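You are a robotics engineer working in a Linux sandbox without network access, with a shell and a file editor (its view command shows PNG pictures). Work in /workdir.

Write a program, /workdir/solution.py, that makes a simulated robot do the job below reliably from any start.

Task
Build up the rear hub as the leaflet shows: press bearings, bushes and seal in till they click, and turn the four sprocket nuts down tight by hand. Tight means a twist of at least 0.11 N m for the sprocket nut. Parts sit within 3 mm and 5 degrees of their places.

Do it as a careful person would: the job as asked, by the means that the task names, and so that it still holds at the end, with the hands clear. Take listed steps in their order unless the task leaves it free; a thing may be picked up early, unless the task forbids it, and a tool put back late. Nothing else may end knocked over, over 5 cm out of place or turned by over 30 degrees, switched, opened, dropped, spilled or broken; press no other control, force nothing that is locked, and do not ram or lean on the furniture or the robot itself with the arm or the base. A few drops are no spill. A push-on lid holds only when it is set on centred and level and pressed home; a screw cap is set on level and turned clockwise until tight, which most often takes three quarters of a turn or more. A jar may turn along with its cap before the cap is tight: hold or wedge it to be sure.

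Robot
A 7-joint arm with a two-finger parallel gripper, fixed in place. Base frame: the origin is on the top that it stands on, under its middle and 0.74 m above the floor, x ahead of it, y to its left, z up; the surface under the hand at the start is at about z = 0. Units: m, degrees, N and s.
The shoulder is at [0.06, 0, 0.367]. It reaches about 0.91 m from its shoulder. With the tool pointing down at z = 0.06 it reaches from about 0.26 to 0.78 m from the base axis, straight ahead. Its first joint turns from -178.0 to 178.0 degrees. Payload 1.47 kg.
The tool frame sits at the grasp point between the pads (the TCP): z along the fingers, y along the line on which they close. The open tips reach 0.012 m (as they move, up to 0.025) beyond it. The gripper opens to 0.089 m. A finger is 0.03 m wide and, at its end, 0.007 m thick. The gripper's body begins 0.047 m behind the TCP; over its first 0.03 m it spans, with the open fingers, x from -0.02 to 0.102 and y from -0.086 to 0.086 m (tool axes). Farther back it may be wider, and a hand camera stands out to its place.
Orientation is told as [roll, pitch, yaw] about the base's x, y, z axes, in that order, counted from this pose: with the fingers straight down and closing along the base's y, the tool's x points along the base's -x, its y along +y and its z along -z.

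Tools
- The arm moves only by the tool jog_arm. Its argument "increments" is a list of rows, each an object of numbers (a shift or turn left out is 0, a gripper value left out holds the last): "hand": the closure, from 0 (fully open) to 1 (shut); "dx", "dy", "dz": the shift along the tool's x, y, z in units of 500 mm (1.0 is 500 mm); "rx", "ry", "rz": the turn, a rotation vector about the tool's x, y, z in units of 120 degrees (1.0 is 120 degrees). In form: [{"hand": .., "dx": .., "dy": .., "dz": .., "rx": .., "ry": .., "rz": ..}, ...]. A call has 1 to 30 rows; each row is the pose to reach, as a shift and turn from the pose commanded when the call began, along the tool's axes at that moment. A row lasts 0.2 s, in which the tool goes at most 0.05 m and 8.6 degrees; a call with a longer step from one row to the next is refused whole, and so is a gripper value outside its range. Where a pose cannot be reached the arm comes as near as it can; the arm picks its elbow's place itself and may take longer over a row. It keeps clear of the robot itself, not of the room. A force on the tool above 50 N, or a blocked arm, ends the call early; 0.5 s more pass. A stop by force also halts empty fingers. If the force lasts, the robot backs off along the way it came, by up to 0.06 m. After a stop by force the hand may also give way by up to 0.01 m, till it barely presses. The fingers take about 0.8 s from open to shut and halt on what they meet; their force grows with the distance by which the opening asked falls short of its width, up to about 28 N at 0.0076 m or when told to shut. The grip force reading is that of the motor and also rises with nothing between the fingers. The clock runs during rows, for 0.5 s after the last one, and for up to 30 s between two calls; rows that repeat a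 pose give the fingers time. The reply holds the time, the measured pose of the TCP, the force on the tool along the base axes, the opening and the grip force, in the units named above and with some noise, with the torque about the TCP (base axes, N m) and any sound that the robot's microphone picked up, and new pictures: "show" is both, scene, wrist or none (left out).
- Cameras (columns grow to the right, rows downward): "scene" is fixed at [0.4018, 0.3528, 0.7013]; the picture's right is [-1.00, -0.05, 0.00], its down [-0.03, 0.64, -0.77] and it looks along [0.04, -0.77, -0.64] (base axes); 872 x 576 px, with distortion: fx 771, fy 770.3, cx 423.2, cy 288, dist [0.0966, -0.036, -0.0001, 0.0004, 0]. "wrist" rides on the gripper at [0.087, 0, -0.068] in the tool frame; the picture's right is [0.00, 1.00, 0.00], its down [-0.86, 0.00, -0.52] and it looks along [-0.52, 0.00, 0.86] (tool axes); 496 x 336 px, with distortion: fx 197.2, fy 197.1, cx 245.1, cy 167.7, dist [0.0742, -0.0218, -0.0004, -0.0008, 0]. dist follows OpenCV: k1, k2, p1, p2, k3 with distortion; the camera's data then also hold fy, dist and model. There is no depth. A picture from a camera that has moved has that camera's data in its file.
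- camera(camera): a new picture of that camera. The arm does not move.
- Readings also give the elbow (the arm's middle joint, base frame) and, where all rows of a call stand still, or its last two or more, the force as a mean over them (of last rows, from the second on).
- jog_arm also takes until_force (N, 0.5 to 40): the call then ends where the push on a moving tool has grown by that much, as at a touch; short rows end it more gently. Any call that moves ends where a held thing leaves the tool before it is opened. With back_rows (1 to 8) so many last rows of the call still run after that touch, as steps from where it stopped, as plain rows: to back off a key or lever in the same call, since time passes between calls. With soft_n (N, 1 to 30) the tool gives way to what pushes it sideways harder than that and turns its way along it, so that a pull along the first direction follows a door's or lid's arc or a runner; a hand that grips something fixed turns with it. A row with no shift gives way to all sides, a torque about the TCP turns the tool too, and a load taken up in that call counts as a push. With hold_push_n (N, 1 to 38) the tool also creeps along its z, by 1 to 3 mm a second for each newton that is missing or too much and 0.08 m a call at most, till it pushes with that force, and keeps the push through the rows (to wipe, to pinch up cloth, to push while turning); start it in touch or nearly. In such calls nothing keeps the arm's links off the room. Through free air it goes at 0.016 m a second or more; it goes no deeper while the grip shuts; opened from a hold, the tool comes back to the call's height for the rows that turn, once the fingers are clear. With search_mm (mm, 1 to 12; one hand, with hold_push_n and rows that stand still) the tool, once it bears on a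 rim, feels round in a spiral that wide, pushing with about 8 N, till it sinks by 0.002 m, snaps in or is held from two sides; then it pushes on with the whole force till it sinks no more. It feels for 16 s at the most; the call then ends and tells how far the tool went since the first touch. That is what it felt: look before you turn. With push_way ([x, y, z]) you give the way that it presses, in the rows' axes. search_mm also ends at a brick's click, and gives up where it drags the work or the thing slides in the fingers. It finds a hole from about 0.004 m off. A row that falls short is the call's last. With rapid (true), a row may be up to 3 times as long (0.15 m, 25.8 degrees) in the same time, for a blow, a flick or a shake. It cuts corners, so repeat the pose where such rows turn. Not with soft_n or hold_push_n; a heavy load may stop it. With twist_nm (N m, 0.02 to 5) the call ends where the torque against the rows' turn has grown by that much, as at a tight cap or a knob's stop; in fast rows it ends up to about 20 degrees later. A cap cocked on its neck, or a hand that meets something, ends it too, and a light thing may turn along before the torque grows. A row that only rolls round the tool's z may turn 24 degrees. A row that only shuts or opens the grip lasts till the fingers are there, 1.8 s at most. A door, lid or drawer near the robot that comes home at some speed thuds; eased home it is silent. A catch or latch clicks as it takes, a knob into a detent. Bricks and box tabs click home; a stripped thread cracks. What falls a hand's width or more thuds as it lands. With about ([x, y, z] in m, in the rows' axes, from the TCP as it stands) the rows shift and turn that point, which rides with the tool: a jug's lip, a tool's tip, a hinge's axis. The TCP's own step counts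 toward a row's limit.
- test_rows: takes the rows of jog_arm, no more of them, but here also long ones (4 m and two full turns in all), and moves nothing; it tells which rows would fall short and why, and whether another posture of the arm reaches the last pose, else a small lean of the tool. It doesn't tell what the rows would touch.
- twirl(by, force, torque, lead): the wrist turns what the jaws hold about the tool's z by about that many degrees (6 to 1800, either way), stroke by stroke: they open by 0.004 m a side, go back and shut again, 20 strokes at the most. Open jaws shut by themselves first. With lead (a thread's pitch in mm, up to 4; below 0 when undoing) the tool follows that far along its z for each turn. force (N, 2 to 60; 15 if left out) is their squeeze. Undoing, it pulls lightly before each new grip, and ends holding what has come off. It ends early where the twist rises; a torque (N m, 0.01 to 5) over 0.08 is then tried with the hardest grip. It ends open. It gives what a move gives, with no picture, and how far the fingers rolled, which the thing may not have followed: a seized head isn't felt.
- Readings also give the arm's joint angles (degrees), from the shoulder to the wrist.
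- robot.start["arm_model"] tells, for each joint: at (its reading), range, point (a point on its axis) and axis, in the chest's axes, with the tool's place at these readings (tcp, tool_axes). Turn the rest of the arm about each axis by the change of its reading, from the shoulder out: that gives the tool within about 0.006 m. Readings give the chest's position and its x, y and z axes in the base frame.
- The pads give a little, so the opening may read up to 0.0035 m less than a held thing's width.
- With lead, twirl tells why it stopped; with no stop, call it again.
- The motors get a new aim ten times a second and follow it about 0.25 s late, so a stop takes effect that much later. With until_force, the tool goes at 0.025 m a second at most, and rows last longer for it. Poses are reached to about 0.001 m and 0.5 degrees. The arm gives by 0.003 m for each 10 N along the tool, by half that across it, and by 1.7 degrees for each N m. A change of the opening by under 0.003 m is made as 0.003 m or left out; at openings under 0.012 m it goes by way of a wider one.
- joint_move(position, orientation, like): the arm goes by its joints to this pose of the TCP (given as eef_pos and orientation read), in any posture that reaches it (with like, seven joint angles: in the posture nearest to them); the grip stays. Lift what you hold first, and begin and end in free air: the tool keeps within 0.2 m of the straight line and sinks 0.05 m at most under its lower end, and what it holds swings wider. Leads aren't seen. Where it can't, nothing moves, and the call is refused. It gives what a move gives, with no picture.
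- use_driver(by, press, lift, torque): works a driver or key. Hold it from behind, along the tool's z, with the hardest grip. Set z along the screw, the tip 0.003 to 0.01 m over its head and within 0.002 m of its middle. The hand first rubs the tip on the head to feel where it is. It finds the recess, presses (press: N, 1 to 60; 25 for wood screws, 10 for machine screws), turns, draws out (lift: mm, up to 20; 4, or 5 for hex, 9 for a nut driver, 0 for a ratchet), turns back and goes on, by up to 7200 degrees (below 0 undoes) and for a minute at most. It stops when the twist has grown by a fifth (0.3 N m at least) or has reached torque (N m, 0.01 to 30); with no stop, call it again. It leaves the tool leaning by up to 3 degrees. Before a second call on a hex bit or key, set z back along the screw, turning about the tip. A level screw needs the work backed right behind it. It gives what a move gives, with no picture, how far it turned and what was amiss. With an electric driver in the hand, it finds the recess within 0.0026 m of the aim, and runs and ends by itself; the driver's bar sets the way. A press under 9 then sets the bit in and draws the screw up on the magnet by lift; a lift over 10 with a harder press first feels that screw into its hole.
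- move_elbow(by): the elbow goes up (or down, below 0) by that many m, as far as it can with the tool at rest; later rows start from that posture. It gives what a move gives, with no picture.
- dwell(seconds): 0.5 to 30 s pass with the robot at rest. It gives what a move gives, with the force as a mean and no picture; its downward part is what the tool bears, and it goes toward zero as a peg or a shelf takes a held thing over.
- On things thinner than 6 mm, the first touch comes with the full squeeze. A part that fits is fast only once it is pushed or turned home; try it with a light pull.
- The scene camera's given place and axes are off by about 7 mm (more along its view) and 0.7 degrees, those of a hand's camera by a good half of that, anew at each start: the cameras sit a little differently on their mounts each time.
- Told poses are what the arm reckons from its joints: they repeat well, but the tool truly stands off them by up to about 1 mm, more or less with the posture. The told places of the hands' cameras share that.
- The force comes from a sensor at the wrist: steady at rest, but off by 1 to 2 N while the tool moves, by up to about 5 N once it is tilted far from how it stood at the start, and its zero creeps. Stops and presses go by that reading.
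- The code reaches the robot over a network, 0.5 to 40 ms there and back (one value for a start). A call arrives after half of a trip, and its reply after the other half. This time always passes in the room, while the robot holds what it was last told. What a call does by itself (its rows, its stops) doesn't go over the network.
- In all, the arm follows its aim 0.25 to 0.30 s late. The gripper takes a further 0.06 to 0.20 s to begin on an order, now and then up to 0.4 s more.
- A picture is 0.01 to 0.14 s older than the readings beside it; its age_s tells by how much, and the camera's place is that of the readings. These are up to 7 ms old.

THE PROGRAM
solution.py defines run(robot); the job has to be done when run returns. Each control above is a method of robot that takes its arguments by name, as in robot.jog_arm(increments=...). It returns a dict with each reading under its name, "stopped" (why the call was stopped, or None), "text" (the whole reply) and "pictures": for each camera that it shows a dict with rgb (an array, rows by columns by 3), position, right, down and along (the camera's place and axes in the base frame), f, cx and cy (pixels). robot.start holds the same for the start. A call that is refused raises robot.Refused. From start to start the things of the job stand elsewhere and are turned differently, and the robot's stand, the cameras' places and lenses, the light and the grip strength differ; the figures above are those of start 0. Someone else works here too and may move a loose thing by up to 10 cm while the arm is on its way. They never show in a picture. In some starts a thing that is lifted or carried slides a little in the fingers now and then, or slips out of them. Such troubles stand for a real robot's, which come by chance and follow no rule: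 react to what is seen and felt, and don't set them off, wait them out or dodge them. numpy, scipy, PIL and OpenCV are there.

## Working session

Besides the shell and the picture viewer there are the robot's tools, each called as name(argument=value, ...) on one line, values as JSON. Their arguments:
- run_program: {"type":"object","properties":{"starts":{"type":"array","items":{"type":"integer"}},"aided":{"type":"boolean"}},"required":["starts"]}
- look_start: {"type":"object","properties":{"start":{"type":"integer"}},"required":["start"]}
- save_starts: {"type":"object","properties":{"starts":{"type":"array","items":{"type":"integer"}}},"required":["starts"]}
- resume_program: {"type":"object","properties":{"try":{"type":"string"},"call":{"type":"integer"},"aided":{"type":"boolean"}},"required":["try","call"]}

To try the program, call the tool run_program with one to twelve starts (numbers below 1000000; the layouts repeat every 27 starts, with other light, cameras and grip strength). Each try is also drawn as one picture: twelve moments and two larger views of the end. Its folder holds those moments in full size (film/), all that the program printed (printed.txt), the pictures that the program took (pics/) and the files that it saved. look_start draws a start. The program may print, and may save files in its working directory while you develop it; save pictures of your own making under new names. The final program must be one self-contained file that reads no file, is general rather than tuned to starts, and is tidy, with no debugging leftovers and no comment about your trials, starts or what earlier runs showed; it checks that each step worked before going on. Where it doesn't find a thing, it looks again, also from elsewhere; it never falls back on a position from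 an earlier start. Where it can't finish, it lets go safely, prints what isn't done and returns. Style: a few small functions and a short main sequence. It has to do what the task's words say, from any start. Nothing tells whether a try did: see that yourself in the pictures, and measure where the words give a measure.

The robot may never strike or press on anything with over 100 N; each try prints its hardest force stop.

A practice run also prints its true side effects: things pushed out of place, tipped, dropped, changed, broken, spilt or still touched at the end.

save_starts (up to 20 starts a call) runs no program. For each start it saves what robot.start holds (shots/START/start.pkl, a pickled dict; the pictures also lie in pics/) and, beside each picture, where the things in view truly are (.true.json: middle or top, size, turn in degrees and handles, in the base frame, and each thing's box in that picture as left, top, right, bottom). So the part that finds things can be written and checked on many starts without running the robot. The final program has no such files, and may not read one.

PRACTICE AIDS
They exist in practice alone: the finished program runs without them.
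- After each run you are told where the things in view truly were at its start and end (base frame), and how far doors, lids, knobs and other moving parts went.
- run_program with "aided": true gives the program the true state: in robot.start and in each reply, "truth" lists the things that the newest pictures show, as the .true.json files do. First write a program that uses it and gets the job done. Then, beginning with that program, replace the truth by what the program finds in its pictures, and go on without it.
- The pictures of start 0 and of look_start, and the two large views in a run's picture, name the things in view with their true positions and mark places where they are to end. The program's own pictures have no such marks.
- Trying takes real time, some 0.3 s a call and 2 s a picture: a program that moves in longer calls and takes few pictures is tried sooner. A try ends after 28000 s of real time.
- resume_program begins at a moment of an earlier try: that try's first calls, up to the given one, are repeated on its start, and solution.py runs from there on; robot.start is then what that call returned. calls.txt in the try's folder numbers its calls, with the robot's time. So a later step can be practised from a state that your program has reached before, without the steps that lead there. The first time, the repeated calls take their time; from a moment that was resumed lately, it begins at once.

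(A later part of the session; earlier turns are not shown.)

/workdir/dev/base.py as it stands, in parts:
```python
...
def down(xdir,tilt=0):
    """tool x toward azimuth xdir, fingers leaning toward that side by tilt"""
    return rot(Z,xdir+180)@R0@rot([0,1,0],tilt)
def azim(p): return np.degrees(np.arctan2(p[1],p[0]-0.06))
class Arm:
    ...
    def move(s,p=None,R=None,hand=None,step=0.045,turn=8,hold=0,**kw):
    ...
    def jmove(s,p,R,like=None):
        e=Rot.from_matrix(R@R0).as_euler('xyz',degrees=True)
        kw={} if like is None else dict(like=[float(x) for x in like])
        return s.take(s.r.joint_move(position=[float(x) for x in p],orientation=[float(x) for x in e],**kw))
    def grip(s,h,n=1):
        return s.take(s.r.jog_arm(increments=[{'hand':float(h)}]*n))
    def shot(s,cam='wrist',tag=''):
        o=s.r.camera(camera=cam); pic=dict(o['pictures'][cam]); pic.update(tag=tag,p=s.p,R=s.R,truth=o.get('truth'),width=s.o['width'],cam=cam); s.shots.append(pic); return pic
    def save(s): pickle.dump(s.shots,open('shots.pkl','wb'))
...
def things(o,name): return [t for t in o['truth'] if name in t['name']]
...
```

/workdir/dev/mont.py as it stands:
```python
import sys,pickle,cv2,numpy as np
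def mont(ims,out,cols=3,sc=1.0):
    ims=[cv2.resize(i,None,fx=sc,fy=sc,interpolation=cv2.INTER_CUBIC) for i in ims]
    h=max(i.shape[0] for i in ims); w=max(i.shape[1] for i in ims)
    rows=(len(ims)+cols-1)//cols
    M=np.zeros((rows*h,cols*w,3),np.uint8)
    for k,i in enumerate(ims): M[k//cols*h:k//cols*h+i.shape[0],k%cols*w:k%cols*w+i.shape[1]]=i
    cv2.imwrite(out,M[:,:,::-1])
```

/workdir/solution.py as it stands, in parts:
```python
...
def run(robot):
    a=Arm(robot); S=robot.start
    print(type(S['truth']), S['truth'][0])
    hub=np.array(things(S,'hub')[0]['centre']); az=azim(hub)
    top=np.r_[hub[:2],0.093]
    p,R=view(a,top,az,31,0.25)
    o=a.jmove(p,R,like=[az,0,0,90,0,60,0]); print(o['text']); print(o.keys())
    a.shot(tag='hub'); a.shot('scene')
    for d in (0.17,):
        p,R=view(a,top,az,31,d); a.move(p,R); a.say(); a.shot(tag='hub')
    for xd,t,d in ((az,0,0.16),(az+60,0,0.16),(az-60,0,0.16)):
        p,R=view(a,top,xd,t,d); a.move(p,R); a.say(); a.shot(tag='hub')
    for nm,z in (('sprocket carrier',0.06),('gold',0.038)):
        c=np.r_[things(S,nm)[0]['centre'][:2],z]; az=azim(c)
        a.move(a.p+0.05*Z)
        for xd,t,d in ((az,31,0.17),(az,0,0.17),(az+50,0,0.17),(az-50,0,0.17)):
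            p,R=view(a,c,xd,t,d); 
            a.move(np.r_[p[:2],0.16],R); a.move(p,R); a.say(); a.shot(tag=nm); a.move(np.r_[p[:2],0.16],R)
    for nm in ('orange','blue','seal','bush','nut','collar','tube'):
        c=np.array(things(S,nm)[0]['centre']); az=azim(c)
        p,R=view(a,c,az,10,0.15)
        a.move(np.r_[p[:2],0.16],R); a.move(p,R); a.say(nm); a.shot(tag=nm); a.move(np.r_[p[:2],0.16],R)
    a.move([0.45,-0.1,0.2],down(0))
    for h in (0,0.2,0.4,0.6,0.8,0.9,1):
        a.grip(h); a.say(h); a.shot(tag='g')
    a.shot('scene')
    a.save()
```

View /workdir/v/a.png

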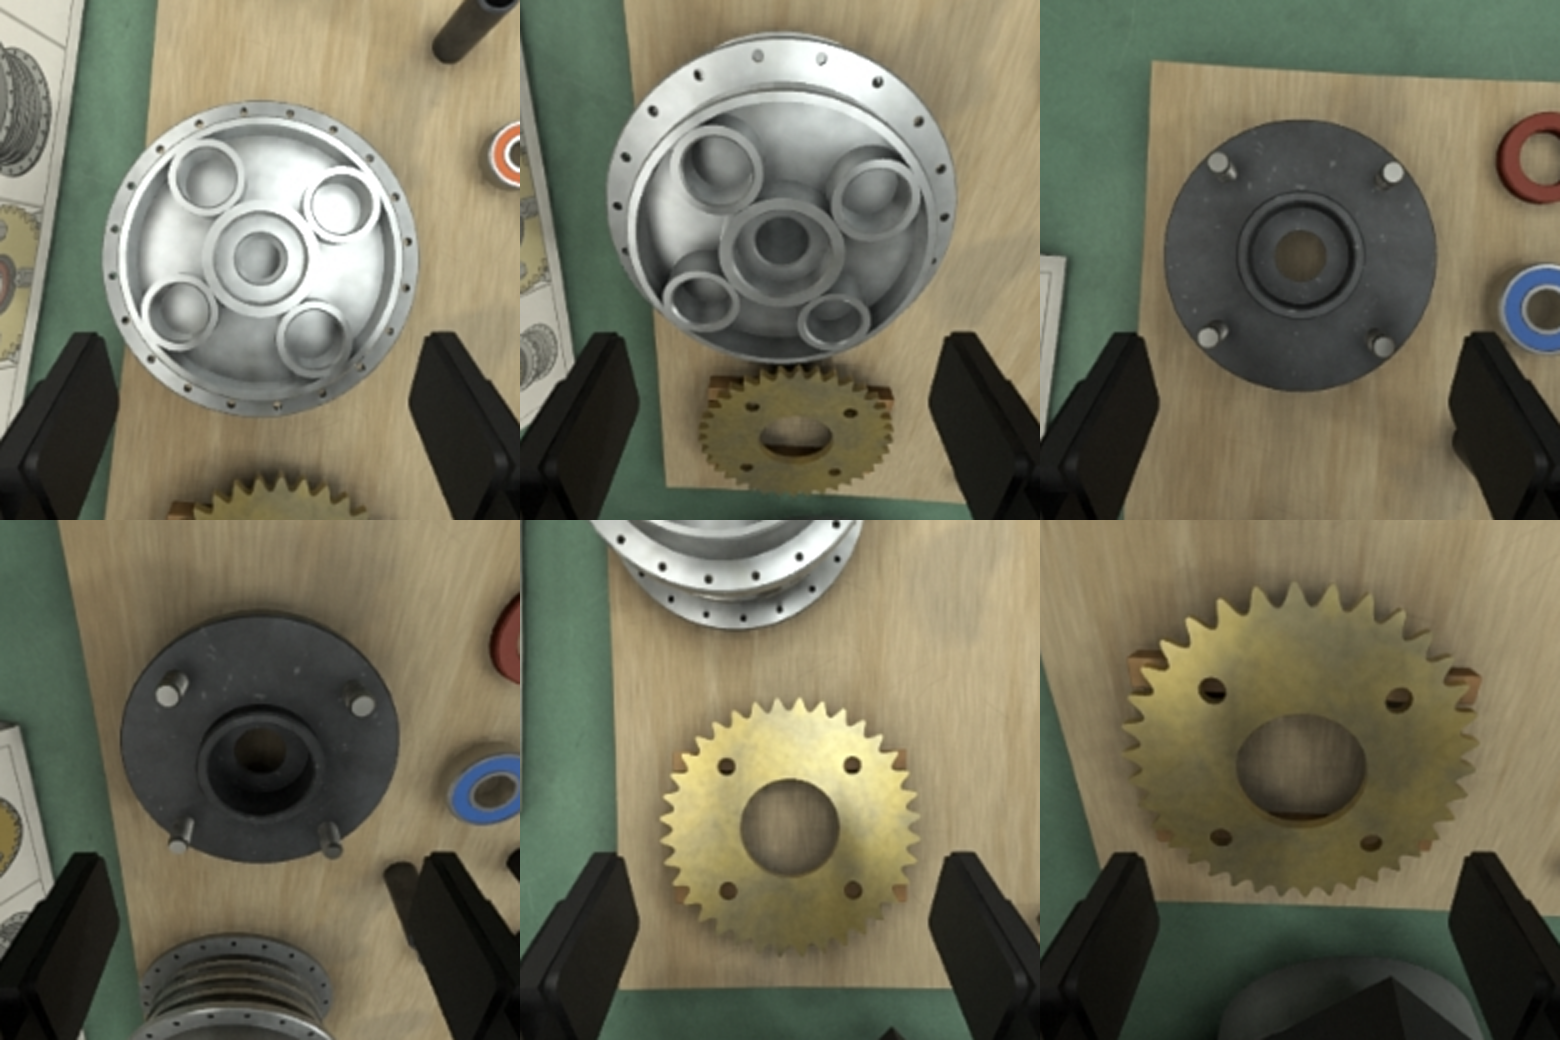

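```bash
cd /workdir; cat > dev/fitgeo.py <<'E'
import sys; sys.path.insert(0,'/workdir/dev')
from base import *
from mont import mont
from scipy.optimize import least_squares
from scipy.ndimage import map_coordinates
def campose(s,cal):
    C=np.c_[s['right'],s['down'],s['along']]
    u,_,vt=np.linalg.svd(C); C=u@vt
    if s['cam']!='wrist': return s['position'],C
    return s['position']+C@cal[:3]*1e-3, C@Rot.from_rotvec(cal[3:6],degrees=True).as_matrix()
def proj(s,cal,P):
    c,C=campose(s,cal); X=(P-c)@C; x=X[...,0]/X[...,2]; y=X[...,1]/X[...,2]
    k1,k2,p1,p2,k3=s['dist']; r=x*x+y*y; g=1+r*(k1+r*k2)
    return np.stack([s['cx']+s['f']*(x*g+2*p1*x*y+p2*(r+2*x*x)), s['cy']+s['fy']*(y*g+p1*(r+2*y*y)+2*p2*x*y)],-1)
def circ(c,r,n=60):
    t=np.linspace(0,2*np.pi,n,endpoint=False); return np.asarray(c)+r*np.c_[np.cos(t),np.sin(t),0*t]
def edges(s,uv,k):
    T=np.roll(uv,-1,0)-np.roll(uv,1,0); N=np.c_[T[:,1],-T[:,0]]; N/=np.linalg.norm(N,axis=1)[:,None]
    d=np.arange(-k-0.5,k+0.51,0.25); Q=uv[:,None]+d[None,:,None]*N[:,None]
    im=s['rgb'].astype(float)
    V=np.stack([map_coordinates(im[...,c],[Q[...,1],Q[...,0]],order=3,mode='nearest') for c in range(3)],-1)
    G=np.linalg.norm(V[:,4:]-V[:,:-4],axis=2); d=d[2:-2]
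    i=G.argmax(1); ok=(i>0)&(i<len(d)-1)&(G.max(1)>6)
    i=np.clip(i,1,len(d)-2); a,b,c=[G[np.arange(len(i)),i+j] for j in(-1,0,1)]
    e=d[i]+0.25*0.5*(a-c)/(a-2*b+c-1e-9)
    dark=V.max(2).min(1)<22
    return uv+e[:,None]*N,N,ok&~dark
def fit(views,model,x0,free,ks=(4,3,2,1.5,1.5,1.2),prior=None):
    x=dict(x0)
    def un(v): y=dict(x); y.update(zip(free,v)); return y
    def cal(y): return np.array([y[k] for k in 'c0 c1 c2 c3 c4 c5'.split()])
    for k in ks:
        obs=[(s,j,edges(s,proj(s,cal(x),c),k)) for s in views for j,c in enumerate(model(x))]
        def res(v):
            y=un(v); M=model(y); cl=cal(y)
            return np.concatenate([(((proj(s,cl,M[j])-E)*N).sum(1))[ok] for s,j,(E,N,ok) in obs]+[[(y[n]-m)/sd for n,(m,sd) in (prior or {}).items()]])
        r=least_squares(res,[x[n] for n in free],loss='cauchy',f_scale=0.4); x=un(r.x)
    print('med',np.median(abs(r.fun)),len(r.fun),{n:round(x[n],2) for n in free}); return x,cal(x)
def draw(s,cal,curves,sc=3):
    im=cv2.resize(s['rgb'],None,fx=sc,fy=sc,interpolation=cv2.INTER_CUBIC)
    for c in curves:
        for u in proj(s,cal,c): cv2.circle(im,tuple(np.round((u+.5)*sc-.5).astype(int)),1,(255,0,0),-1)
    return im
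def ring4(y,R,z,r,n=24,off=45):
    return [circ([y['x']+R*np.cos(t),y['y']+R*np.sin(t),z],r,n)*1e-3 for t in np.radians(y['a']+off+90*np.arange(4))]
def hubm(y):
    c=lambda z,r,n=60: circ([y['x'],y['y'],y[z]],y[r],n)*1e-3
    return [c('zf','rf',90),c('zb','rbo'),c('zb','rbi'),c('zt','rro',90),c('zt','rri',90)]+ring4(y,y['Rp'],y['zp'],y['rpo'])+ring4(y,y['Rp'],y['zp'],y['rpi'])
def carm(y):
    c=lambda z,r,n=60: circ([y['x'],y['y'],y[z]],y[r],n)*1e-3
    return [c('zf','rf',90),c('zb','rbo'),c('zb','rbi')]+ring4(y,y['Rs'],y['zs'],y['rs'],12)
def sprm(y):
    return [circ([y['x'],y['y'],y['z']],y['r'])*1e-3]+ring4(y,y['Rs'],y['z'],y['rs'],12)
if __name__=='__main__':
    S=pickle.load(open('/workdir/runs/004_start9/shots.pkl','rb'))
    C=dict(c0=0,c1=0,c2=0,c3=0,c4=0,c5=0); cn=list(C)
    x=dict(C,x=404,y=-281,a=39,zf=69,rf=78,zb=93,rbo=24,rbi=20.3,zt=93,rro=61,rri=57.5,Rp=41,zp=93,rpo=16.5,rpi=13.2)
    V=[S[i] for i in (0,2,3,4,5)]
    x,cal=fit(V,hubm,x,cn,ks=(6,5,4,3,3,2))
    x,cal=fit(V,hubm,x,[k for k in x if k not in('rf',)],ks=(3,2,2,1.5,1.2))
    ims=[draw(s,cal,hubm(x))[114:894,345:1125] for s in V[1:3]]
    y=dict(x,x=566,y=-452,a=-45,zf=48,rf=64,zb=60,rbo=28,rbi=24,Rs=52,zs=67,rs=4.5)
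    V=[S[i] for i in (6,7,8,9)]
    y,cal=fit(V,carm,y,'x y a zf rf zb rbo rbi Rs zs rs'.split(),ks=(4,3,3,2,2,1.5))
    ims+=[draw(s,cal,carm(y))[114:894,345:1125] for s in V[:2]]
    y=dict(x,x=241,y=-162,a=-45,z=38,r=29,Rs=52,rs=5.3)
    y,cal=fit([S[i] for i in (10,11,12,13)],sprm,y,'x y a z r Rs rs'.split())
    mont(ims,'/workdir/v/a.png',2,0.8)
E
python3 dev/fitgeo.py
```

```text
med 0.7101208580515744 2445 {'c0': np.float64(-0.25), 'c1': np.float64(4.28), 'c2': np.float64(-0.95), 'c3': np.float64(0.92), 'c4': np.float64(-0.04), 'c5': np.float64(0.3)}
med 0.15396978206301926 2550 {'c0': np.float64(-1.07), 'c1': np.float64(2.06), 'c2': np.float64(-7.53), 'c3': np.float64(0.45), 'c4': np.float64(0.19), 'c5': np.float64(0.2), 'x': np.float64(404.4), 'y': np.float64(-281.27), 'a': np.float64(39.09), 'zf': np.float64(72.73), 'zb': np.float64(93.11), 'rbo': np.float64(26.34), 'rbi': np.float64(21.44), 'zt': np.float64(91.04), 'rro': np.float64(63.7), 'rri': np.float64(60.56), 'Rp': np.float64(43.43), 'zp': np.float64(93.2), 'rpo': np.float64(17.03), 'rpi': np.float64(13.82)}
med 0.2056796629307195 817 {'x': np.float64(566.87), 'y': np.float64(-452.39), 'a': np.float64(-45.17), 'zf': np.float64(46.2), 'rf': np.float64(64.99), 'zb': np.float64(56.73), 'rbo': np.float64(28.28), 'rbi': np.float64(24.6), 'Rs': np.float64(52.61), 'zs': np.float64(67.03), 'rs': np.float64(4.07)}
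med 0.12594351761909656 413 {'x': np.float64(241.67), 'y': np.float64(-162.45), 'a': np.float64(-45.22), 'z': np.float64(38.06), 'r': np.float64(29.71), 'Rs': np.float64(52.52), 'rs': np.float64(5.37)}
```

View /workdir/v/a.png

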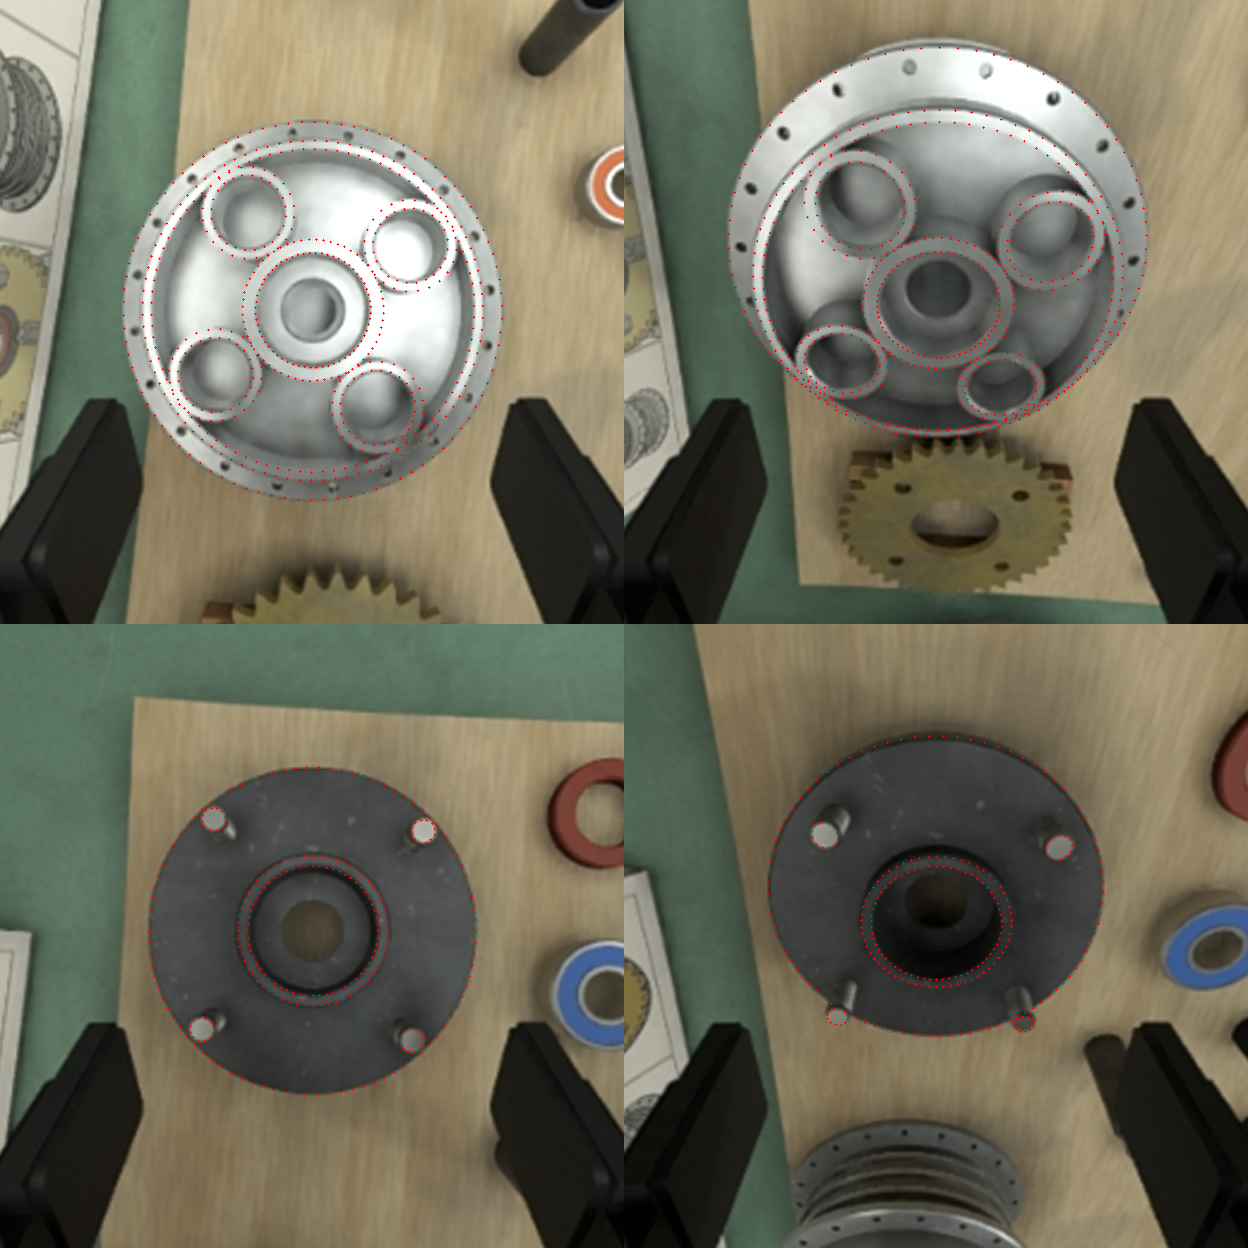

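```bash
cd /workdir; cat > dev/topv.py <<'E'
from fitgeo import *
import json
def load(s):
    st=pickle.load(open(f'/workdir/shots/{s}/start.pkl','rb')); P=st['pictures']
    for k in P: P[k]['cam']=k
    return st,P,json.load(open(f'/workdir/shots/{s}/pics/000_scene.true.json'))['things']
def top(s,cal,x0,x1,y0,y1,z,res=0.001):
    X,Y=np.meshgrid(np.arange(x0,x1,res),np.arange(y1,y0,-res))
    uv=proj(s,cal,np.stack([X,Y,0*X+z],-1)).astype(np.float32)
    return cv2.remap(s['rgb'],uv[...,0],uv[...,1],cv2.INTER_CUBIC)
if __name__=='__main__':
    ims=[]
    for k in (1,2,3,6,18,19,20,21,29,30,31,32):
        st,P,T=load(k)
        im=top(P['scene'],None,-0.2,0.25,-0.22,0.22,0.1,0.00125)
        im=(255*(im/255.)**0.55).astype(np.uint8)
        for g in np.arange(-0.2,0.25,0.1):
            cv2.line(im,(int((g+0.2)/.00125),0),(int((g+0.2)/.00125),400),(255,0,0),1)
            cv2.line(im,(0,int((0.22-g)/.00125)),(400,int((0.22-g)/.00125)),(255,0,0),1)
        cv2.putText(im,str(k),(5,20),0,0.7,(255,255,0),2)
        ims.append(im)
    mont(ims,'/workdir/v/a.png',4)
E
cd dev; python3 topv.py
```

```text
(no output)
```

View /workdir/v/a.png

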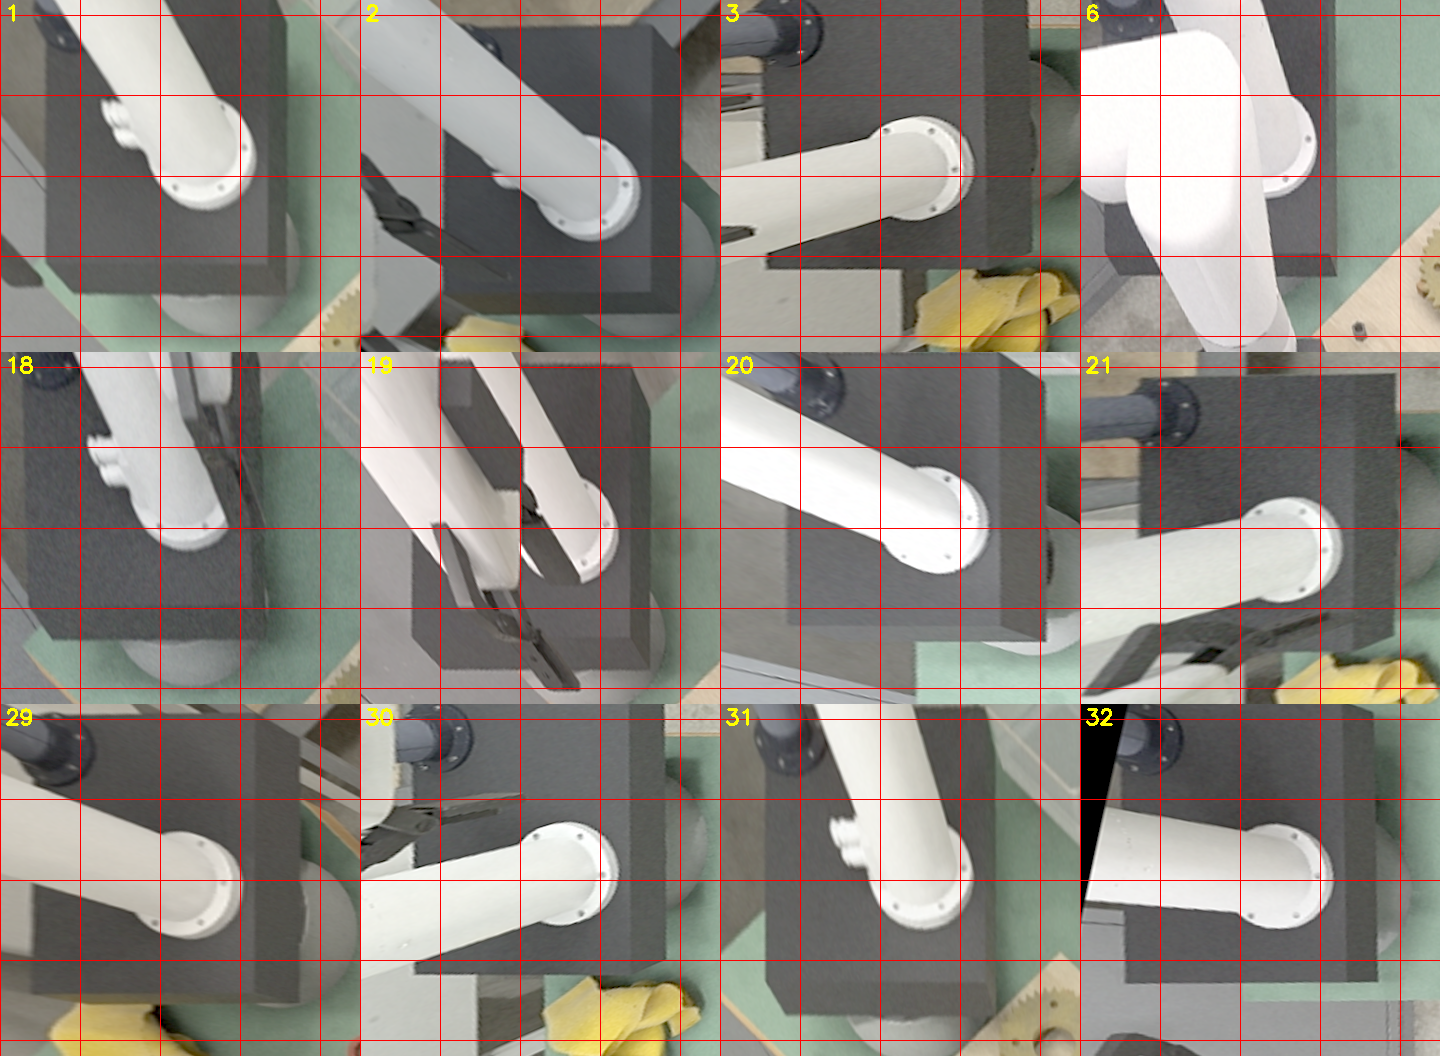

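```bash
cd /workdir
cat > dev/kin.py <<'E'
class Kin:
    def __init__(s,start):
        m=start['arm_model']; o=np.array(start['chest position'])
        s.at=np.array(m['at']); s.P=np.array(m['point'])+o; s.A=np.array(m['axis']); s.A/=np.linalg.norm(s.A,axis=1)[:,None]
        s.tcp=np.array(m['tcp'])+o; s.R=np.array(m['tool_axes']).T; s.rng=np.array(m['range'])
    def fk(s,q):
        Rs=Rot.from_rotvec(s.A*np.radians(q-s.at)[:,None]).as_matrix()
        R=np.eye(3); t=np.zeros(3); P=[];A=[]
        for i in range(7):
            P.append(R@s.P[i]+t); A.append(R@s.A[i])
            t=t+R@(s.P[i]-Rs[i]@s.P[i]); R=R@Rs[i]
        return R@s.tcp+t,R@s.R,np.array(P),np.array(A)
    def ik(s,p,R,q=None):
        az=azim(p)
        if q is None:
            q=np.array([az,20,0,115,0,45,0.]); q[6]=(az-np.degrees(np.arctan2(R[1,1],R[0,1]))-90+180)%360-180
        q=np.array(q,float); W=np.array([1,1,.4,1,.6,1,1])
        for i in range(60):
            c,C,P,A=s.fk(q); e=np.r_[p-c,0.3*Rot.from_matrix(R@C.T).as_rotvec()]
            if np.linalg.norm(e)<2e-4: return q
            J=np.r_[np.cross(A,c-P).T,0.3*A.T]*W
            d=W*(J.T@np.linalg.solve(J@J.T+(1e-5+0.1*e@e)*np.eye(6),e))
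            q=np.clip(q+np.degrees(d),s.rng[:,0]+3,s.rng[:,1]-3)
        return None
def tip(w): return -0.030+np.sqrt(0.055**2-(w/2-0.0089)**2)
def H(w): return float(np.clip(1-w/0.0888,0,1))
def extra(o): return ' | '.join(l for l in o['text'].split('\n') if l.split(':')[0] not in ('time','eef_pos','orientation','force','moment','width','finger_force','joint angles','elbow','chest position','chest axes'))
def say(a,t):
    o=a.o; print(t,o['eef_pos'],'F',o['force'],'M',o['moment'],'w',o['width'],o['finger_force'],'t',o['time'],o['stopped'],extra(o))
def go(a,p,R,zs=0.17):
    if a.p[2]<zs-0.01: a.move(np.r_[a.p[:2],zs])
    q=a.k.ik(np.r_[p[:2],zs],R)
    a.jmove(np.r_[p[:2],zs],R,q)
    if q is None or abs(a.q-q).max()>10: print('posture',q,a.q)
    a.move(p,R); a.move(p,R)
def tr(a,name,near=None):
    T=things({'truth':a.shot('scene')['truth']},name)
    if near is not None: T=[min(T,key=lambda t:np.linalg.norm(np.array(t['centre'][:2])-near[:2]))]
    print('   truth',[(t['centre'],t['yaw'],t['tilt']) for t in T]); return T
E
cat > dev/ex2.py <<'E'
def pick(a,c,ztip,w,xd=None,h=1,tag=''):
    xd=azim(c) if xd is None else xd
    a.grip(H(w+0.02)); p=np.r_[c[:2],ztip+tip(w)]
    go(a,p+0.03*Z,down(xd)); a.shot(tag=tag+' pre'); a.move(p,until_force=6); a.grip(h,2); say(a,'grip '+tag)
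    a.move(a.p+0.05*Z,hold=3); say(a,' lifted'); a.shot(tag=tag+' held')
def put(a,c,ztip,w,xd=None,f=8,tag='',pre=0.02):
    xd=azim(c) if xd is None else xd
    p=np.r_[c[:2],ztip+tip(w)]
    go(a,p+pre*Z,down(xd),0.19); a.shot(tag=tag+' over'); a.move(p,until_force=f,step=0.004); say(a,'put %s tip %.4f'%(tag,a.p[2]-tip(w)))
    a.grip(H(w+0.012),2); say(a,' open'); a.move(a.p+0.03*Z)
def press(a,c,z,w=0,f=35):
    a.grip(H(w),2); p=np.r_[c[:2],z+tip(w)]; a.shot(tag='prepress')
    a.move(p-0.02*Z,until_force=3,step=0.004); say(a,' touch tip %.4f'%(a.p[2]-tip(w)))
    for k in range(3):
        a.move(p-0.02*Z,until_force=f/3,step=0.002); say(a,' press tip %.4f'%(a.p[2]-tip(w)))
    a.move(a.p+0.04*Z); a.grip(0.3); a.shot(tag='pressed')
def run(robot):
    a=Arm(robot); S=robot.start; a.k=Kin(S)
    C=lambda n,i=0: np.array(things(S,n)[i]['centre'])
    try:
        hub=np.array([0.4043,-0.2812,0.093]); hy=39.1
        go(a,np.r_[0.31,-0.35,0.06],down(-50))
        for w in (0,0.03,0.06):
            a.grip(H(w),2); a.move(a.p-0.04*Z,until_force=2,step=0.003); say(a,'board w=%.3f tip %.4f'%(w,a.p[2]-tip(w))); a.move(a.p+0.012*Z)
        pick(a,C('tube'),0.058,0.022,tag='tube'); put(a,hub,0.094,0.022,tag='tube',pre=0.05); tr(a,'tube')
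        pick(a,C('orange'),0.023,0.04,tag='orange'); put(a,hub,0.092,0.04,tag='orange'); press(a,hub,0.093); tr(a,'orange')
        for i in range(4):
            t=np.radians(hy+45+90*i); c=hub+0.043*np.array([np.cos(t),np.sin(t),0])
            pick(a,C('bush',i),0.028,0.025,tag='bush'); put(a,c,0.094,0.025,tag='bush'); press(a,c,0.093)
        tr(a,'bush')
        pick(a,C('carrier'),0.047,0.056,xd=-45,tag='carrier')
        go(a,np.r_[hub[:2],0.3],down(hy-90),0.3); a.shot('scene',tag='carrier up')
        put(a,hub,0.095,0.056,xd=hy-90,f=20,tag='carrier',pre=0.04); tr(a,'sprocket carrier')
    finally: a.save()
E
cat dev/base.py dev/kin.py dev/ex2.py > solution.py
```

```text
(no output)
```

run_program(starts=[9], aided=true)

```text
start 9: the program crashed; ended at 151 s after 138 calls; force stops 2, the hardest at 50 N; side effects: none; picture: runs/005_start9/film.png
truly, at the start (base frame, m): rear hub middle [0.404, -0.281, 0.056], turned 39.0 degrees; dark spacer tube middle [0.431, -0.454, 0.043], turned -148.0 degrees; sprocket carrier middle [0.566, -0.452, 0.043], turned -45.0 degrees; short axle collar middle [0.294, -0.448, 0.03], turned -45.0 degrees; gold chain sprocket middle [0.241, -0.162, 0.035], turned -45.0 degrees; orange wheel bearing middle [0.354, -0.44, 0.024], turned 41.0 degrees; rubber drive bush middle [0.318, -0.491, 0.028], turned -15.0 degrees; rubber drive bush middle [0.391, -0.52, 0.028], turned -92.0 degrees; rubber drive bush middle [0.405, -0.617, 0.028], turned -129.0 degrees; rubber drive bush middle [0.438, -0.638, 0.028], turned -49.0 degrees; blue carrier bearing middle [0.464, -0.526, 0.025], turned -45.0 degrees; brown dust seal middle [0.519, -0.581, 0.022], turned -45.0 degrees; sprocket nut middle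 [0.084, -0.234, 0.024], turned -45.0 degrees; sprocket nut middle [0.125, -0.303, 0.024], turned 109.0 degrees; sprocket nut middle [0.121, -0.356, 0.006], turned 140.0 degrees; sprocket nut middle [0.19, -0.374, 0.024], turned 1.0 degrees
truly, at the end (base frame, m): rear hub middle [0.379, -0.3, 0.056], turned 46.0 degrees; dark spacer tube middle [0.414, -0.266, 0.098], turned -108.0 degrees; sprocket carrier middle [0.566, -0.452, 0.043], turned -45.0 degrees; short axle collar middle [0.294, -0.448, 0.03], turned -45.0 degrees; gold chain sprocket middle [0.241, -0.162, 0.035], turned -45.0 degrees; orange wheel bearing middle [0.431, -0.292, 0.099], turned 33.0 degrees; rubber drive bush middle [0.406, -0.47, 0.028], turned -14.0 degrees; rubber drive bush middle [0.362, -0.277, 0.103], turned -77.0 degrees; rubber drive bush middle [0.415, -0.329, 0.087], turned -125.0 degrees; rubber drive bush middle [0.438, -0.638, 0.028], turned -49.0 degrees; blue carrier bearing middle [0.464, -0.526, 0.025], turned -45.0 degrees; brown dust seal middle [0.519, -0.581, 0.022], turned -45.0 degrees; sprocket nut middle [0.084, -0.234, 0.024], turned -45.0 degrees; sprocket nut middle [0.125, -0.303, 0.024], turned 109.0 degrees; sprocket nut middle [0.121, -0.356, 0.006], turned 140.0 degrees; sprocket nut middle [0.19, -0.374, 0.024], turned 1.0 degrees
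e row's line, as far along as the tool got joints allow a turn about the tool's z of: [220.0, -220.0] | stops so far: 2, the hardest at 50 N | stopped in row 5: the force on the tool changed by as much as was asked; the commanded pose now lies on the row's line, as far along as the tool got
 press tip 0.0991 [0.4007, -0.3248, 0.1234] F [-0.2, 0.6, 1.0] M [-0.02, 0.04, 0.01] w 0.0 23.1 t 146.1 stopped in row 4: the force on the tool changed by as much as was asked; the commanded pose now lies on the row's line, as far along as the tool got joints allow a turn about the tool's z of: [220.0, -220.0] | stops so far: 2, the hardest at 50 N | stopped in row 4: the force on the tool changed by as much as was asked; the commanded pose now lies on the row's line, as far along as the tool got
 press tip 0.0990 [0.4007, -0.3251, 0.1233] F [0.1, 0.5, 0.7] M [-0.02, 0.06, -0.01] w 0.0 22.6 t 147.6 stopped in row 5: the force on the tool changed by as much as was asked; the commanded pose now lies on the row's line, as far along as the tool got joints allow a turn about the tool's z of: [220.0, -220.0] | stops so far: 2, the hardest at 50 N | stopped in row 5: the force on the tool changed by as much as was asked; the commanded pose now lies on the row's line, as far along as the tool got
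Traceback (most recent call last):
  File "solution.py", line 112, in run
    pick(a,C('bush',i),0.028,0.025,tag='bush'); put(a,c,0.094,0.025,tag='bush'); press(a,c,0.093)
    ~~~~^^^^^^^^^^^^^^^^^^^^^^^^^^^^^^^^^^^^^^
  File "solution.py", line 87, in pick
    go(a,p+0.03*Z,down(xd)); a.shot(tag=tag+' pre'); a.move(p,until_force=6); a.grip(h,2); say(a,'grip '+tag)
    ~~^^^^^^^^^^^^^^^^^^^^^
  File "solution.py", line 77, in go
    a.jmove(np.r_[p[:2],zs],R,q)
    ~~~~~~~^^^^^^^^^^^^^^^^^^^^^
  File "solution.py", line 33, in jmove
    return s.take(s.r.joint_move(position=[float(x) for x in p],orientation=[float(x) for x in e],**kw))
                  ~~~~~~~~~~~~~~^^^^^^^^^^^^^^^^^^^^^^^^^^^^^^^^^^^^^^^^^^^^^^^^^^^^^^^^^^^^^^^^^^^^^^^
Refused: it found no way there; nothing moved
```

```bash
cd /workdir; d=$(ls -d runs/* | tail -1); echo $d; cut -c1-230 $d/printed.txt | grep -v -e lifted -e ' open' | head -42
```

```text
runs/005_start9
board w=0.000 tip 0.0832 [0.3215, -0.3483, 0.1075] F [-1.1, 0.4, 1.9] M [0.02, 0.06, 0.0] w 0.0 22.4 t 8.8 stopped in row 2: the force on the tool changed by as much as was asked; the commanded pose now lies on the row's line, as 
board w=0.030 tip 0.0904 [0.3219, -0.3488, 0.1151] F [0.3, 0.2, 0.4] M [-0.01, 0.03, 0.0] w 0.0299 0.9 t 12.1 stopped in row 3: the force on the tool changed by as much as was asked; the commanded pose now lies on the row's line, 
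board w=0.060 tip 0.0929 [0.3218, -0.349, 0.1137] F [-0.2, -0.2, 0.9] M [0.03, 0.0, 0.0] w 0.06 0.1 t 16.0 stopped in row 7: the force on the tool changed by as much as was asked; the commanded pose now lies on the row's line, as 
grip tube [0.4307, -0.4542, 0.0832] F [0.2, -0.1, 0.2] M [0.04, 0.01, 0.01] w 0.0216 27.6 t 25.1 None mean force: [0.26, -0.06, 0.19] | joints allow a turn about the tool's z of: [210.0, -210.0] | stops so far: 2, the hardest at 5
put tube tip 0.1331 [0.4043, -0.2812, 0.1581] F [0.2, 0.0, 0.3] M [0.0, 0.03, 0.01] w 0.0216 27.9 t 32.3 stopped in row 6: the force on the tool changed by as much as was asked; the commanded pose now lies on the row's line, as fa
   truth [([0.416, -0.267, 0.098], -110.0, 67)]
grip orange [0.3538, -0.4394, 0.0463] F [0.0, 0.1, 0.0] M [-0.01, 0.0, 0.0] w 0.0396 27.5 t 43.7 None mean force: [0.11, 0.06, 0.14] | joints allow a turn about the tool's z of: [210.0, -210.0] | stops so far: 2, the hardest at 50
put orange tip 0.1126 [0.405, -0.2823, 0.1365] F [-0.5, -0.3, 1.4] M [0.02, -0.02, 0.0] w 0.0396 27.4 t 50.4 stopped in row 3: the force on the tool changed by as much as was asked; the commanded pose now lies on the row's line, a
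 touch tip 0.1152 [0.4042, -0.2804, 0.1395] F [-0.1, -0.1, -0.3] M [0.01, -0.02, 0.0] w 0.0 22.2 t 56.3 stopped in row 9: the force on the tool changed by as much as was asked; the commanded pose now lies on the row's line, as far
 press tip 0.1053 [0.4039, -0.2813, 0.1296] F [-0.4, 0.5, 0.9] M [0.0, 0.03, 0.0] w 0.0 22.1 t 58.6 stopped in row 9: the force on the tool changed by as much as was asked; the commanded pose now lies on the row's line, as far alo
 press tip 0.1053 [0.404, -0.2814, 0.1296] F [0.3, 0.2, 0.1] M [-0.03, 0.05, 0.0] w 0.0 22.2 t 59.9 stopped in row 4: the force on the tool changed by as much as was asked; the commanded pose now lies on the row's line, as far alo
 press tip 0.1053 [0.4041, -0.2815, 0.1296] F [0.2, 0.2, 0.0] M [-0.02, 0.03, -0.01] w 0.0 22.5 t 61.2 stopped in row 4: the force on the tool changed by as much as was asked; the commanded pose now lies on the row's line, as far 
   truth [([0.424, -0.293, 0.099], 31.0, 0)]
grip bush [0.3176, -0.491, 0.053] F [0.0, 0.2, -0.1] M [-0.03, 0.0, -0.01] w 0.0 22.6 t 72.1 None mean force: [0.0, 0.2, -0.08] | joints allow a turn about the tool's z of: [210.0, -210.0] | stops so far: 2, the hardest at 50 N
put bush tip 0.1138 [0.4083, -0.2392, 0.1387] F [0.0, 0.4, 1.1] M [-0.06, 0.04, -0.02] w 0.0 23.0 t 79.7 stopped in row 3: the force on the tool changed by as much as was asked; the commanded pose now lies on the row's line, as fa
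 touch tip 0.1149 [0.4093, -0.2386, 0.1392] F [0.4, 0.8, 0.7] M [-0.01, -0.01, 0.0] w 0.0 22.7 t 86.4 stopped in row 10: the force on the tool changed by as much as was asked; the commanded pose now lies on the row's line, as far 
 press tip 0.1144 [0.4095, -0.2389, 0.1387] F [-0.4, 0.5, 0.9] M [-0.06, 0.0, -0.02] w 0.0 22.7 t 88.0 stopped in row 5: the force on the tool changed by as much as was asked; the commanded pose now lies on the row's line, as far 
 press tip 0.1143 [0.4115, -0.2394, 0.1386] F [-0.1, 0.3, 1.5] M [-0.01, -0.01, 0.0] w 0.0 22.9 t 89.6 stopped in row 6: the force on the tool changed by as much as was asked; the commanded pose now lies on the row's line, as far 
 press tip 0.1141 [0.4145, -0.2414, 0.1384] F [0.4, 0.3, 1.5] M [-0.08, 0.03, -0.02] w 0.0 23.1 t 91.2 stopped in row 6: the force on the tool changed by as much as was asked; the commanded pose now lies on the row's line, as far 
grip bush [0.3908, -0.5199, 0.0524] F [0.4, 0.5, 0.1] M [-0.06, 0.04, -0.01] w 0.0237 27.9 t 101.2 None mean force: [0.36, 0.34, 0.01] | joints allow a turn about the tool's z of: [200.0, -200.0] | stops so far: 2, the hardest at 
put bush tip 0.1025 [0.3614, -0.2769, 0.1274] F [0.3, 0.2, 0.8] M [0.01, 0.07, -0.01] w 0.0237 27.8 t 109.0 stopped in row 6: the force on the tool changed by as much as was asked; the commanded pose now lies on the row's line, as
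 touch tip 0.1133 [0.3613, -0.2772, 0.1376] F [0.1, 0.5, 0.7] M [-0.02, 0.06, -0.01] w 0.0 22.6 t 114.4 stopped in row 7: the force on the tool changed by as much as was asked; the commanded pose now lies on the row's line, as far
 press tip 0.1133 [0.3613, -0.2772, 0.1376] F [-0.4, 0.7, 1.0] M [-0.02, 0.03, -0.01] w 0.0 22.4 t 115.8 stopped in row 4: the force on the tool changed by as much as was asked; the commanded pose now lies on the row's line, as fa
 press tip 0.1133 [0.3614, -0.2774, 0.1376] F [-0.2, 0.6, 0.9] M [-0.02, 0.04, -0.01] w 0.0 22.4 t 117.0 stopped in row 4: the force on the tool changed by as much as was asked; the commanded pose now lies on the row's line, as fa
 press tip 0.1133 [0.3613, -0.2775, 0.1376] F [-0.2, 0.6, 0.7] M [-0.05, 0.02, -0.01] w 0.0 21.9 t 118.3 stopped in row 4: the force on the tool changed by as much as was asked; the commanded pose now lies on the row's line, as fa
grip bush [0.4047, -0.6166, 0.0523] F [0.2, 0.4, -0.3] M [-0.06, 0.03, -0.01] w 0.0239 28.0 t 129.1 None mean force: [0.09, 0.35, -0.1] | joints allow a turn about the tool's z of: [190.0, -190.0] | stops so far: 2, the hardest at
put bush tip 0.1010 [0.4003, -0.3247, 0.1259] F [0.3, 0.5, -0.1] M [-0.06, 0.03, 0.0] w 0.0237 27.9 t 137.2 stopped in row 5: the force on the tool changed by as much as was asked; the commanded pose now lies on the row's line, as
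 touch tip 0.0992 [0.4005, -0.3245, 0.1235] F [0.2, 0.2, -0.3] M [-0.03, 0.02, 0.0] w 0.0 22.4 t 143.3 stopped in row 10: the force on the tool changed by as much as was asked; the commanded pose now lies on the row's line, as far
 press tip 0.0991 [0.4003, -0.3248, 0.1234] F [0.2, 0.1, 0.4] M [-0.07, 0.05, 0.0] w 0.0 23.0 t 144.7 stopped in row 5: the force on the tool changed by as much as was asked; the commanded pose now lies on the row's line, as far a
 press tip 0.0991 [0.4007, -0.3248, 0.1234] F [-0.2, 0.6, 1.0] M [-0.02, 0.04, 0.01] w 0.0 23.1 t 146.1 stopped in row 4: the force on the tool changed by as much as was asked; the commanded pose now lies on the row's line, as far
 press tip 0.0990 [0.4007, -0.3251, 0.1233] F [0.1, 0.5, 0.7] M [-0.02, 0.06, -0.01] w 0.0 22.6 t 147.6 stopped in row 5: the force on the tool changed by as much as was asked; the commanded pose now lies on the row's line, as far
Traceback (most recent call last):
  File "solution.py", line 112, in run
    pick(a,C('bush',i),0.028,0.025,tag='bush'); put(a,c,0.094,0.025,tag='bush'); press(a,c,0.093)
    ~~~~^^^^^^^^^^^^^^^^^^^^^^^^^^^^^^^^^^^^^^
  File "solution.py", line 87, in pick
    go(a,p+0.03*Z,down(xd)); a.shot(tag=tag+' pre'); a.move(p,until_force=6); a.grip(h,2); say(a,'grip '+tag)
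    ~~^^^^^^^^^^^^^^^^^^^^^
```

```bash
cd /workdir; ls -la --time-style=full-iso runs/005_start9 | head; python3 - <<'E'
import re
s=open('dev/kin.py').read()
s=s.replace("""def extra(o): return ' | '.join(l for l in o['text'].split('\\n') if l.split(':')[0] not in (""","""def extra(o): return ' | '.join(l[:110] for l in o['text'].split('\\n') if not l.startswith(('joints allow','stops so far','stopped in row','mean force')) and l.split(':')[0] not in (""")
s=s.replace("o['time'],o['stopped'],extra(o))","o['time'],(o['stopped'] or '')[11:45],extra(o))")
open('dev/kin.py','w').write(s)
s=open('dev/ex2.py').read()
s=s.replace("np.r_[0.31,-0.35,0.06],down(-50)","np.r_[0.245,-0.385,0.06],down(-130)")
s=s.replace("""    for k in range(3):
        a.move(p-0.02*Z,until_force=f/3,step=0.002); say(a,' press tip %.4f'%(a.p[2]-tip(w)))
""","""    for f in (12,22,35):
        a.move(a.p-0.03*Z,until_force=f,step=0.003); say(a,' press %d tip %.4f'%(f,a.p[2]-tip(w)))
""")
open('dev/ex2.py','w').write(s)
E
cat dev/base.py dev/kin.py dev/ex2.py > solution.py; echo 'print("\n"*3000)' >/dev/null
```

```text
total 15848
drwxr-xr-x 4 agent agent     4096 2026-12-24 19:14:20.857523282 +0000 .
drwxr-xr-x 5 agent agent     4096 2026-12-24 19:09:21.333510649 +0000 ..
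-rw-r--r-- 1 agent agent     2544 1970-01-01 00:00:00.000000000 +0000 calls.txt
drwxr-xr-x 2 agent agent     4096 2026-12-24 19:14:20.845523282 +0000 film
-rw-r--r-- 1 agent agent  1583015 1970-01-01 00:00:00.000000000 +0000 film.png
drwxr-xr-x 2 agent agent     4096 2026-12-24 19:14:07.923614025 +0000 pics
-rw-r--r-- 1 agent agent    16828 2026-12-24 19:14:09.093522786 +0000 printed.txt
-rw-r--r-- 1 agent agent 14588426 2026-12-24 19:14:09.093522786 +0000 shots.pkl
-rw-r--r-- 1 agent agent     6893 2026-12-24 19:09:21.340551165 +0000 solution.py
```

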